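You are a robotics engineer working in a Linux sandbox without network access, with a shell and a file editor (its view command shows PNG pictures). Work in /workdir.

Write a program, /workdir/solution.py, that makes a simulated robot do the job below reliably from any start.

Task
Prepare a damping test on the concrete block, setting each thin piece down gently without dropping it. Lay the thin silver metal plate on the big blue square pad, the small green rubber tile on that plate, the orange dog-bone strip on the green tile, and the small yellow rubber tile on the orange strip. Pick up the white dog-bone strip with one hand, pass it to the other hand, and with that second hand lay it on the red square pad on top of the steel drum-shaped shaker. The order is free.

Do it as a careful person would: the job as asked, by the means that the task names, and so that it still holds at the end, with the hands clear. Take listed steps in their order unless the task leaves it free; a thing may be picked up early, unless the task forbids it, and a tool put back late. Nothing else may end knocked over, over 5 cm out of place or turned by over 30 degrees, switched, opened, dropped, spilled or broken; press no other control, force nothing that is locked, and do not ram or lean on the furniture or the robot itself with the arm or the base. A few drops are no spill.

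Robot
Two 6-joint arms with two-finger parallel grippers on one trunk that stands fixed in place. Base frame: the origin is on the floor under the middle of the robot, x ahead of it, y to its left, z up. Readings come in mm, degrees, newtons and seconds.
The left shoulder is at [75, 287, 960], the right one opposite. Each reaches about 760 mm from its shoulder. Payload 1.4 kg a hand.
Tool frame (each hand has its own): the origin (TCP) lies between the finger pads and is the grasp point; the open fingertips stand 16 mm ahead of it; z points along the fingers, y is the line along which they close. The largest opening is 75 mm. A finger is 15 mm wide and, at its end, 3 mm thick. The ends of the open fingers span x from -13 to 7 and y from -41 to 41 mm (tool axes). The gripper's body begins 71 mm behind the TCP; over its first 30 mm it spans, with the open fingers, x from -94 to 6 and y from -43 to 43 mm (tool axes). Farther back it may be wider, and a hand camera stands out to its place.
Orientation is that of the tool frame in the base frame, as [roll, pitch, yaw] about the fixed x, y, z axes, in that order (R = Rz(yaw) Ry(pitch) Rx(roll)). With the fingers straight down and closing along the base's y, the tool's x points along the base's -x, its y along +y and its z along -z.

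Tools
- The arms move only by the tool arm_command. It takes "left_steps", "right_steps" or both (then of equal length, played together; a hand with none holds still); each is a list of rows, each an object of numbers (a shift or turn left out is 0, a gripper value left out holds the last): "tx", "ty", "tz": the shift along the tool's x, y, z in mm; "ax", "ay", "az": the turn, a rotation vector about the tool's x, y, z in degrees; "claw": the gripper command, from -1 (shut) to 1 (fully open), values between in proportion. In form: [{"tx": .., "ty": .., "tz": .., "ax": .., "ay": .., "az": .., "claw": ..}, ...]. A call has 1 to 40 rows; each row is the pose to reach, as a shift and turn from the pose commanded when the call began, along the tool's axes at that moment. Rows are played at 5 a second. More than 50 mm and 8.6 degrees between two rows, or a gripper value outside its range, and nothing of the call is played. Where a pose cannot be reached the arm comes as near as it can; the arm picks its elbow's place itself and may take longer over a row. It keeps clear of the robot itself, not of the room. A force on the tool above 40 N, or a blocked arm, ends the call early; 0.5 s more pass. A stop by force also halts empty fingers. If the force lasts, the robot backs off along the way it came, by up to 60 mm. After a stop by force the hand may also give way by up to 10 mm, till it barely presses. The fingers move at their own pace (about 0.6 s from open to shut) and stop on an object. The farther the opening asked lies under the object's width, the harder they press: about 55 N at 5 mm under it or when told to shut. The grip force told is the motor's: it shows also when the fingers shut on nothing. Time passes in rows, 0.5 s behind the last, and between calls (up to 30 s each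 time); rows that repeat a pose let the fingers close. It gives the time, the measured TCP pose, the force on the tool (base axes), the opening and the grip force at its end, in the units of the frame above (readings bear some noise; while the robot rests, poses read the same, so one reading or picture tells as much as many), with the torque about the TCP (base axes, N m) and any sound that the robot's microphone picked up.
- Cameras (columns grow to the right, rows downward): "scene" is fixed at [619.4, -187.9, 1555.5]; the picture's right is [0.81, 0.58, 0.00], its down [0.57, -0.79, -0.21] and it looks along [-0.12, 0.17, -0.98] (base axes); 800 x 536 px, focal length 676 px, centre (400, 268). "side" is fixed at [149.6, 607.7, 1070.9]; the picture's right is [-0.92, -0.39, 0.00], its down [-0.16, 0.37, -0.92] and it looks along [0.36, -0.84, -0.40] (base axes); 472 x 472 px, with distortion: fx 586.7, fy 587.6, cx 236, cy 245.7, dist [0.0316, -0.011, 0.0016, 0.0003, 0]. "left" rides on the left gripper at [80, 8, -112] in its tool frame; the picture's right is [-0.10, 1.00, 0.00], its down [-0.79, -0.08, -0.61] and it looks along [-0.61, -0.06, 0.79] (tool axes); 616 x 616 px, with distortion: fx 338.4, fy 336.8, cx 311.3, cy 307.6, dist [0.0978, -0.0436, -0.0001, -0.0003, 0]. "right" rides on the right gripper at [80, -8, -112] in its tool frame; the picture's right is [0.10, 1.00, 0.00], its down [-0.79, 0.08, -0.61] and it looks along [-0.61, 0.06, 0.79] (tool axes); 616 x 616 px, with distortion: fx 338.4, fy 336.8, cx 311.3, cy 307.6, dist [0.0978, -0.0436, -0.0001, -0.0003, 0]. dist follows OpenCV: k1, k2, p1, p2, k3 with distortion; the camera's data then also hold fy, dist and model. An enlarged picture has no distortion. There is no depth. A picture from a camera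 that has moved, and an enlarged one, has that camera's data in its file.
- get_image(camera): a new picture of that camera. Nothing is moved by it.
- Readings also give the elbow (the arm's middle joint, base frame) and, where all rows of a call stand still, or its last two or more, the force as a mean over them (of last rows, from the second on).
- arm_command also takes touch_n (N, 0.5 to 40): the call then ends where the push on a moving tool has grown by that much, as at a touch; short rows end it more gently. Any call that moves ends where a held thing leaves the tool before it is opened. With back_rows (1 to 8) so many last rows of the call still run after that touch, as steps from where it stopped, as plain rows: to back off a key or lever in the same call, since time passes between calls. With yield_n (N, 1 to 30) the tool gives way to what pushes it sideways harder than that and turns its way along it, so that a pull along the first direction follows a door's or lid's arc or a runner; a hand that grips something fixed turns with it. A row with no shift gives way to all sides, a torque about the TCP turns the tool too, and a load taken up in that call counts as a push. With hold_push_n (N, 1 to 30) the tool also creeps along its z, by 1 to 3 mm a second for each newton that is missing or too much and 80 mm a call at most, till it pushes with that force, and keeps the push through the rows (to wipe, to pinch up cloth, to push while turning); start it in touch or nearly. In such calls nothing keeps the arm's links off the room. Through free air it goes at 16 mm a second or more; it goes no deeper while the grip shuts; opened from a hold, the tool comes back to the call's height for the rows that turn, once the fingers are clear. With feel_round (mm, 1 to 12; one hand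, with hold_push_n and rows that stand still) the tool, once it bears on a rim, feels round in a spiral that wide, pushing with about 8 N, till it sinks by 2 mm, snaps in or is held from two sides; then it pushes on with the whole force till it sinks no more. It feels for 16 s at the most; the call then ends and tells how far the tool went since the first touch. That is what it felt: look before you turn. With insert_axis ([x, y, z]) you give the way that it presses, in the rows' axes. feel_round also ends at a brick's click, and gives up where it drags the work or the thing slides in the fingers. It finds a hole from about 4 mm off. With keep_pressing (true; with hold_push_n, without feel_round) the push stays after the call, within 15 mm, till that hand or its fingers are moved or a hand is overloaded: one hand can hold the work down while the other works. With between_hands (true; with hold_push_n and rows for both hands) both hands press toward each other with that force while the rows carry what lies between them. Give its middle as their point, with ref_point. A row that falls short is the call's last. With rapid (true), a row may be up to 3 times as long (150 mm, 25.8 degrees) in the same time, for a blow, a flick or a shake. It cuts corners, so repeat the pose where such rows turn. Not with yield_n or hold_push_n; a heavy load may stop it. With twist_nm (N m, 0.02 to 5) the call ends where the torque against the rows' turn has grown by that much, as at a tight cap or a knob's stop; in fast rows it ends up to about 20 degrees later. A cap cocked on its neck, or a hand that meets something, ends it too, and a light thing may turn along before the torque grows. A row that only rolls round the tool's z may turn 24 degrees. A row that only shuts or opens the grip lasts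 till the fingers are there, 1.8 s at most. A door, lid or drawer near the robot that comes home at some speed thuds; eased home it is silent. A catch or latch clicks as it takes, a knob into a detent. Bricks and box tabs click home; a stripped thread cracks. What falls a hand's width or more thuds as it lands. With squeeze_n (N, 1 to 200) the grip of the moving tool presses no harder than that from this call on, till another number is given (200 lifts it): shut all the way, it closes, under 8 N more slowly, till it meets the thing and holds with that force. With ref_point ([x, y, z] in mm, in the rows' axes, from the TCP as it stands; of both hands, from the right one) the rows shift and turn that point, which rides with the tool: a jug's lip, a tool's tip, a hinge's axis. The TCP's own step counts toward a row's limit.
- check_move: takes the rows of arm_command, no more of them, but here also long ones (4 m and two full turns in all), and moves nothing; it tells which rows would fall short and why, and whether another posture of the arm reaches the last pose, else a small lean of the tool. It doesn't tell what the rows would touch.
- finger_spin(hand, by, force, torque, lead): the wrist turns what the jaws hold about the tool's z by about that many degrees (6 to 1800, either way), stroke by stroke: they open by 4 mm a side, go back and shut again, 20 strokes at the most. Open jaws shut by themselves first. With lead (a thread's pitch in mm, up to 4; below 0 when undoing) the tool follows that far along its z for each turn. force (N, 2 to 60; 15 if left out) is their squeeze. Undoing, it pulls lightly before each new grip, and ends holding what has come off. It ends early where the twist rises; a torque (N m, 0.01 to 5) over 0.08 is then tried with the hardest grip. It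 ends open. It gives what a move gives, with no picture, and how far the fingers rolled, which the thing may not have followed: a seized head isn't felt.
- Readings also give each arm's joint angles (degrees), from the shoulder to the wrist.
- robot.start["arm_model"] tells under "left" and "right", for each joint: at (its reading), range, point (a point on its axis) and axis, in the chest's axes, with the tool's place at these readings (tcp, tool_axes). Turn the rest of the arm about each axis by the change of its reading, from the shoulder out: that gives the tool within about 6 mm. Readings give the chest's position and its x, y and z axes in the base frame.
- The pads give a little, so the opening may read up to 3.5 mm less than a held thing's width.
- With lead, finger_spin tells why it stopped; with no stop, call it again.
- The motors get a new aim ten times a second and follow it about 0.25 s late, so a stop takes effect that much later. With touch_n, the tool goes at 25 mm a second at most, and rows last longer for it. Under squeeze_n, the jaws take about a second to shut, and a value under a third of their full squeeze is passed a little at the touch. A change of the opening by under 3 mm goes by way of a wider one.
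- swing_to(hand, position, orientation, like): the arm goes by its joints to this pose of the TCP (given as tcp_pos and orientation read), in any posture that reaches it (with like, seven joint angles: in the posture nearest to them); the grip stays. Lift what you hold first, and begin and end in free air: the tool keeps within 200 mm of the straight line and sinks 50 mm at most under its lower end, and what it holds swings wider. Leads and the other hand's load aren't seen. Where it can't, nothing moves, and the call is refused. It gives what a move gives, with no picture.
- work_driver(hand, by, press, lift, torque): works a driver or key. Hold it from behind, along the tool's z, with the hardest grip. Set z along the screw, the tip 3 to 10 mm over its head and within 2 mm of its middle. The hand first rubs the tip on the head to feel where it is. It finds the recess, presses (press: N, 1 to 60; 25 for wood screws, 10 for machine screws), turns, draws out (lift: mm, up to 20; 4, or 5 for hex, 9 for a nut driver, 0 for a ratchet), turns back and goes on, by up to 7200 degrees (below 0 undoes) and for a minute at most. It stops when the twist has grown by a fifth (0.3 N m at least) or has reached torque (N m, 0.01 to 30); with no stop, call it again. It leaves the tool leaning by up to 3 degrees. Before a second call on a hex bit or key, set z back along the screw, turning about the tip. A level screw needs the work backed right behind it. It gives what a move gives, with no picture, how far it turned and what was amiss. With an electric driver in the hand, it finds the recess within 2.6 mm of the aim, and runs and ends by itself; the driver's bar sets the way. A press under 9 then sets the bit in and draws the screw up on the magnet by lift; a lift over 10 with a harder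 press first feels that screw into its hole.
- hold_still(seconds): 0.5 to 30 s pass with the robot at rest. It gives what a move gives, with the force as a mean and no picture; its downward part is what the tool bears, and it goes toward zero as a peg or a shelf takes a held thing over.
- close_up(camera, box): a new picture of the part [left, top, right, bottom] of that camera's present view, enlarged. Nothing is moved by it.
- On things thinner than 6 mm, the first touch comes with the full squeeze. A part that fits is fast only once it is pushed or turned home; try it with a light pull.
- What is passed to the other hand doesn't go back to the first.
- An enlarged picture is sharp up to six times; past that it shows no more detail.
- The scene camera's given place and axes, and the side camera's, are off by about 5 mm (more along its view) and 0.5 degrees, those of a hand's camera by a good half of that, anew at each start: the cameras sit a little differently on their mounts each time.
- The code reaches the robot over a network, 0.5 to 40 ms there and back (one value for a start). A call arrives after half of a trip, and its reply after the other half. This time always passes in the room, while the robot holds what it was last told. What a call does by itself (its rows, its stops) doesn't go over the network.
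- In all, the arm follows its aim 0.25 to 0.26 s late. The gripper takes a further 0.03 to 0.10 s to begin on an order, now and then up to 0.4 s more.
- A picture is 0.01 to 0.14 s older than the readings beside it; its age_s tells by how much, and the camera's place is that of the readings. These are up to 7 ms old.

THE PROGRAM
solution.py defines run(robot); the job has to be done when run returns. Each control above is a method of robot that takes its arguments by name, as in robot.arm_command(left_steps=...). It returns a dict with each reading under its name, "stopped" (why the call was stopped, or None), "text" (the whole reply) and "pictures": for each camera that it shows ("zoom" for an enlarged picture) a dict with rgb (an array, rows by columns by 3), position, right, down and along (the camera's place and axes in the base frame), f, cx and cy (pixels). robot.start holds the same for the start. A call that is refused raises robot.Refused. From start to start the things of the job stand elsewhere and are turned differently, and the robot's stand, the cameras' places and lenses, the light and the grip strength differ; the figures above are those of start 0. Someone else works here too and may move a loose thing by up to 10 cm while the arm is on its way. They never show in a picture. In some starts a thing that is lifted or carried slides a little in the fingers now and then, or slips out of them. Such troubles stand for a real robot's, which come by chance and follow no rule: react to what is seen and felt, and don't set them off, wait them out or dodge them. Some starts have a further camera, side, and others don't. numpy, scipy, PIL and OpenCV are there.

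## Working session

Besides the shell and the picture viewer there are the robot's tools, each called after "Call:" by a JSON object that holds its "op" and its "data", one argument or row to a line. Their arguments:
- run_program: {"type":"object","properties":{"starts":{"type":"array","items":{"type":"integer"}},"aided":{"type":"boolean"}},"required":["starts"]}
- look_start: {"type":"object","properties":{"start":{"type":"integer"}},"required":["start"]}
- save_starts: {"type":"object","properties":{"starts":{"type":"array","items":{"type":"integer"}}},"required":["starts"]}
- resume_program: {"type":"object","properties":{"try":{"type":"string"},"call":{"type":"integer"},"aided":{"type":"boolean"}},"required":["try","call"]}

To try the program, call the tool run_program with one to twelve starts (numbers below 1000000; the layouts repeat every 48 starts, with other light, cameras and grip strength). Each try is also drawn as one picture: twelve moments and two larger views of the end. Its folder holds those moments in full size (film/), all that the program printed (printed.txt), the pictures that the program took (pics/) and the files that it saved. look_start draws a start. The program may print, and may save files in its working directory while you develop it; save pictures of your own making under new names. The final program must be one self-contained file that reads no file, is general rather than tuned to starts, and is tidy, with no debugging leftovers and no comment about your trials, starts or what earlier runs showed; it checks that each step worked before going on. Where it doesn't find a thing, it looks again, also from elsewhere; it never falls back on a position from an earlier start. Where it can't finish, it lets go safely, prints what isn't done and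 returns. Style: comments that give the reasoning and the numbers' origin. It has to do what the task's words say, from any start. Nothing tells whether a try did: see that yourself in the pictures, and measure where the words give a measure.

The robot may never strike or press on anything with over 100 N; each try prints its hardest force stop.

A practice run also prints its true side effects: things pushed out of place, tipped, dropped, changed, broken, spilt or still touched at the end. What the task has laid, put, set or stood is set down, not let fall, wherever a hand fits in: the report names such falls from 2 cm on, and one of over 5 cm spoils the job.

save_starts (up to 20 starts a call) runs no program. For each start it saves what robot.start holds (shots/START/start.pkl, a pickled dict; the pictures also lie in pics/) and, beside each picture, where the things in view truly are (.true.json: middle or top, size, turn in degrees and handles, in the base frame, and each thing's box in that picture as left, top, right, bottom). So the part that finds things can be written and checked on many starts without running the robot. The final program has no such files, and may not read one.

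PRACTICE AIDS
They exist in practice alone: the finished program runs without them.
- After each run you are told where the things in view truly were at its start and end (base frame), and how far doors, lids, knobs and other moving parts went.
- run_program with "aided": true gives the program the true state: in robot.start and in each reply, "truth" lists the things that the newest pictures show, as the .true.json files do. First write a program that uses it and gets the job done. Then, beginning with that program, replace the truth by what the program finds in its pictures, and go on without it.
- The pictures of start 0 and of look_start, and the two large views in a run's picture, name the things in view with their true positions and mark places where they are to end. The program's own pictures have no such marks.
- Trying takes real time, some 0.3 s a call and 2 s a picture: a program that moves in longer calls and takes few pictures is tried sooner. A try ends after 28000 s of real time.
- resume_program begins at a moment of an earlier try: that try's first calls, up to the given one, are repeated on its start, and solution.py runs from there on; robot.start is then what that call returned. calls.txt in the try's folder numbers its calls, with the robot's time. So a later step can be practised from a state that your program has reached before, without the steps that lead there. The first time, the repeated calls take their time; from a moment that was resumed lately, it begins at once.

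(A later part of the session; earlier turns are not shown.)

View /tmp/m.png

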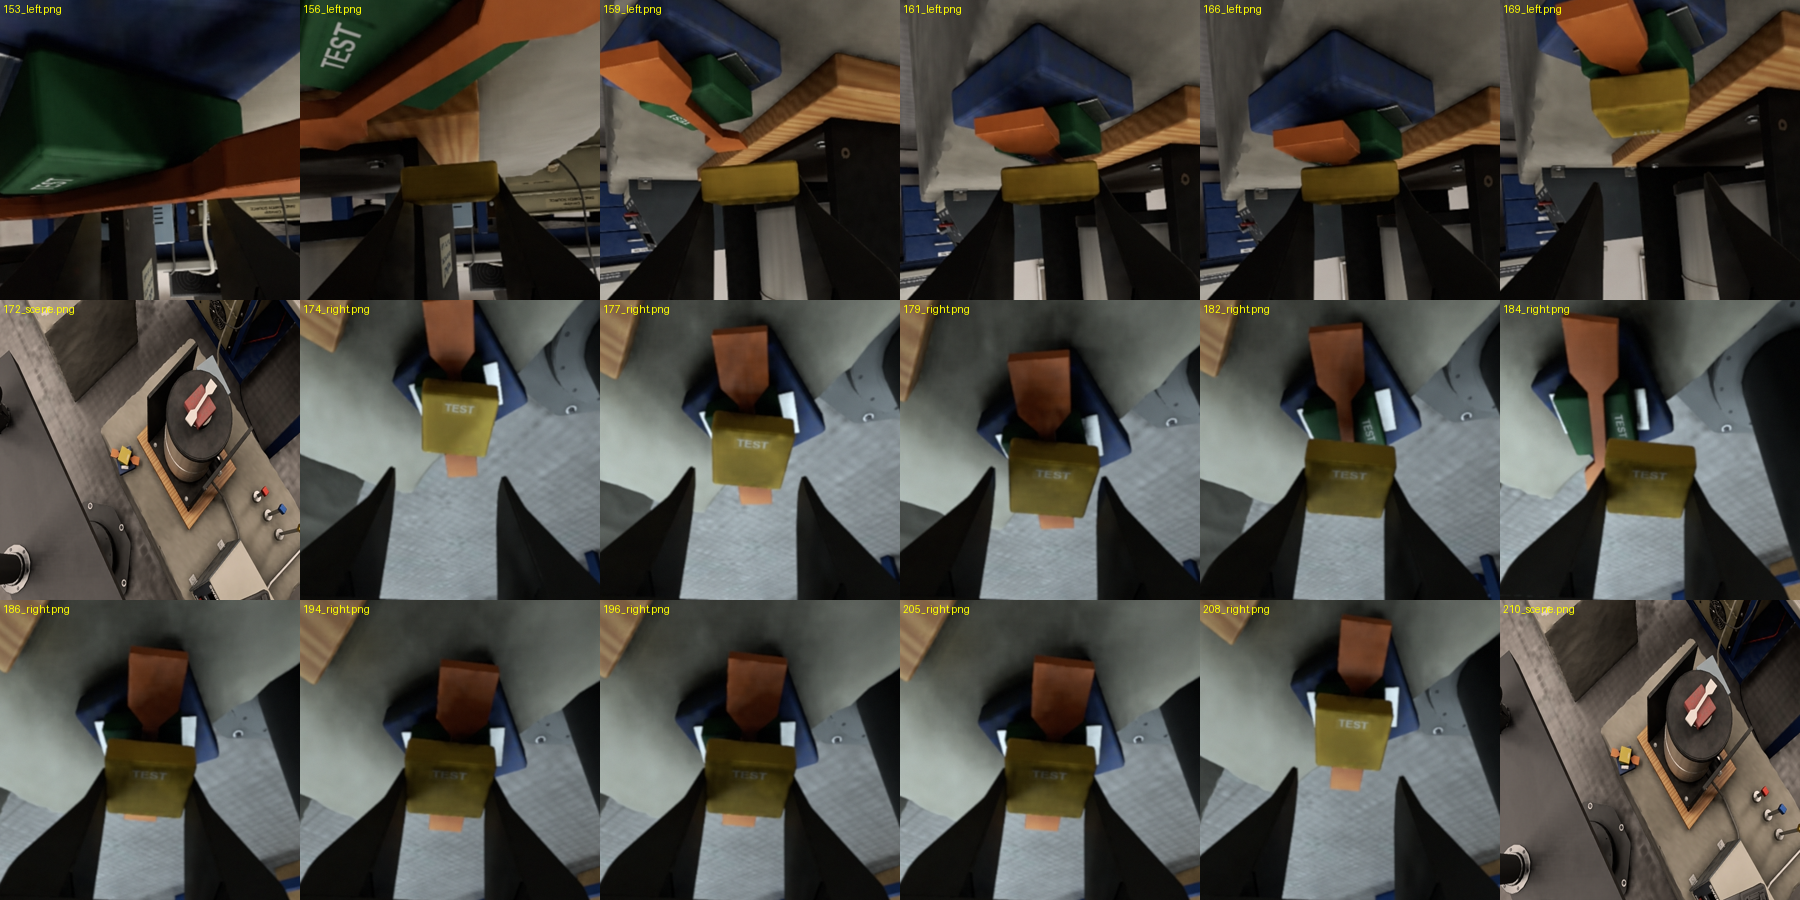

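```bash
cd /workdir && md5sum solution.py runs/031_start1021/solution.py runs/032_start1032/solution.py runs/033_start1055/solution.py && grep -n -E "^import|^from|open\(|truth" solution.py
```

```text
4c2216bcd0fa992c0a67931a855962c2  solution.py
4c2216bcd0fa992c0a67931a855962c2  runs/031_start1021/solution.py
4c2216bcd0fa992c0a67931a855962c2  runs/032_start1032/solution.py
4c2216bcd0fa992c0a67931a855962c2  runs/033_start1055/solution.py
10:import copy
11:import itertools
13:import cv2
14:import numpy as np
15:from scipy import fft
16:from scipy.linalg import block_diag
17:from scipy.spatial import ConvexHull
18:from scipy.spatial.transform import Rotation
```

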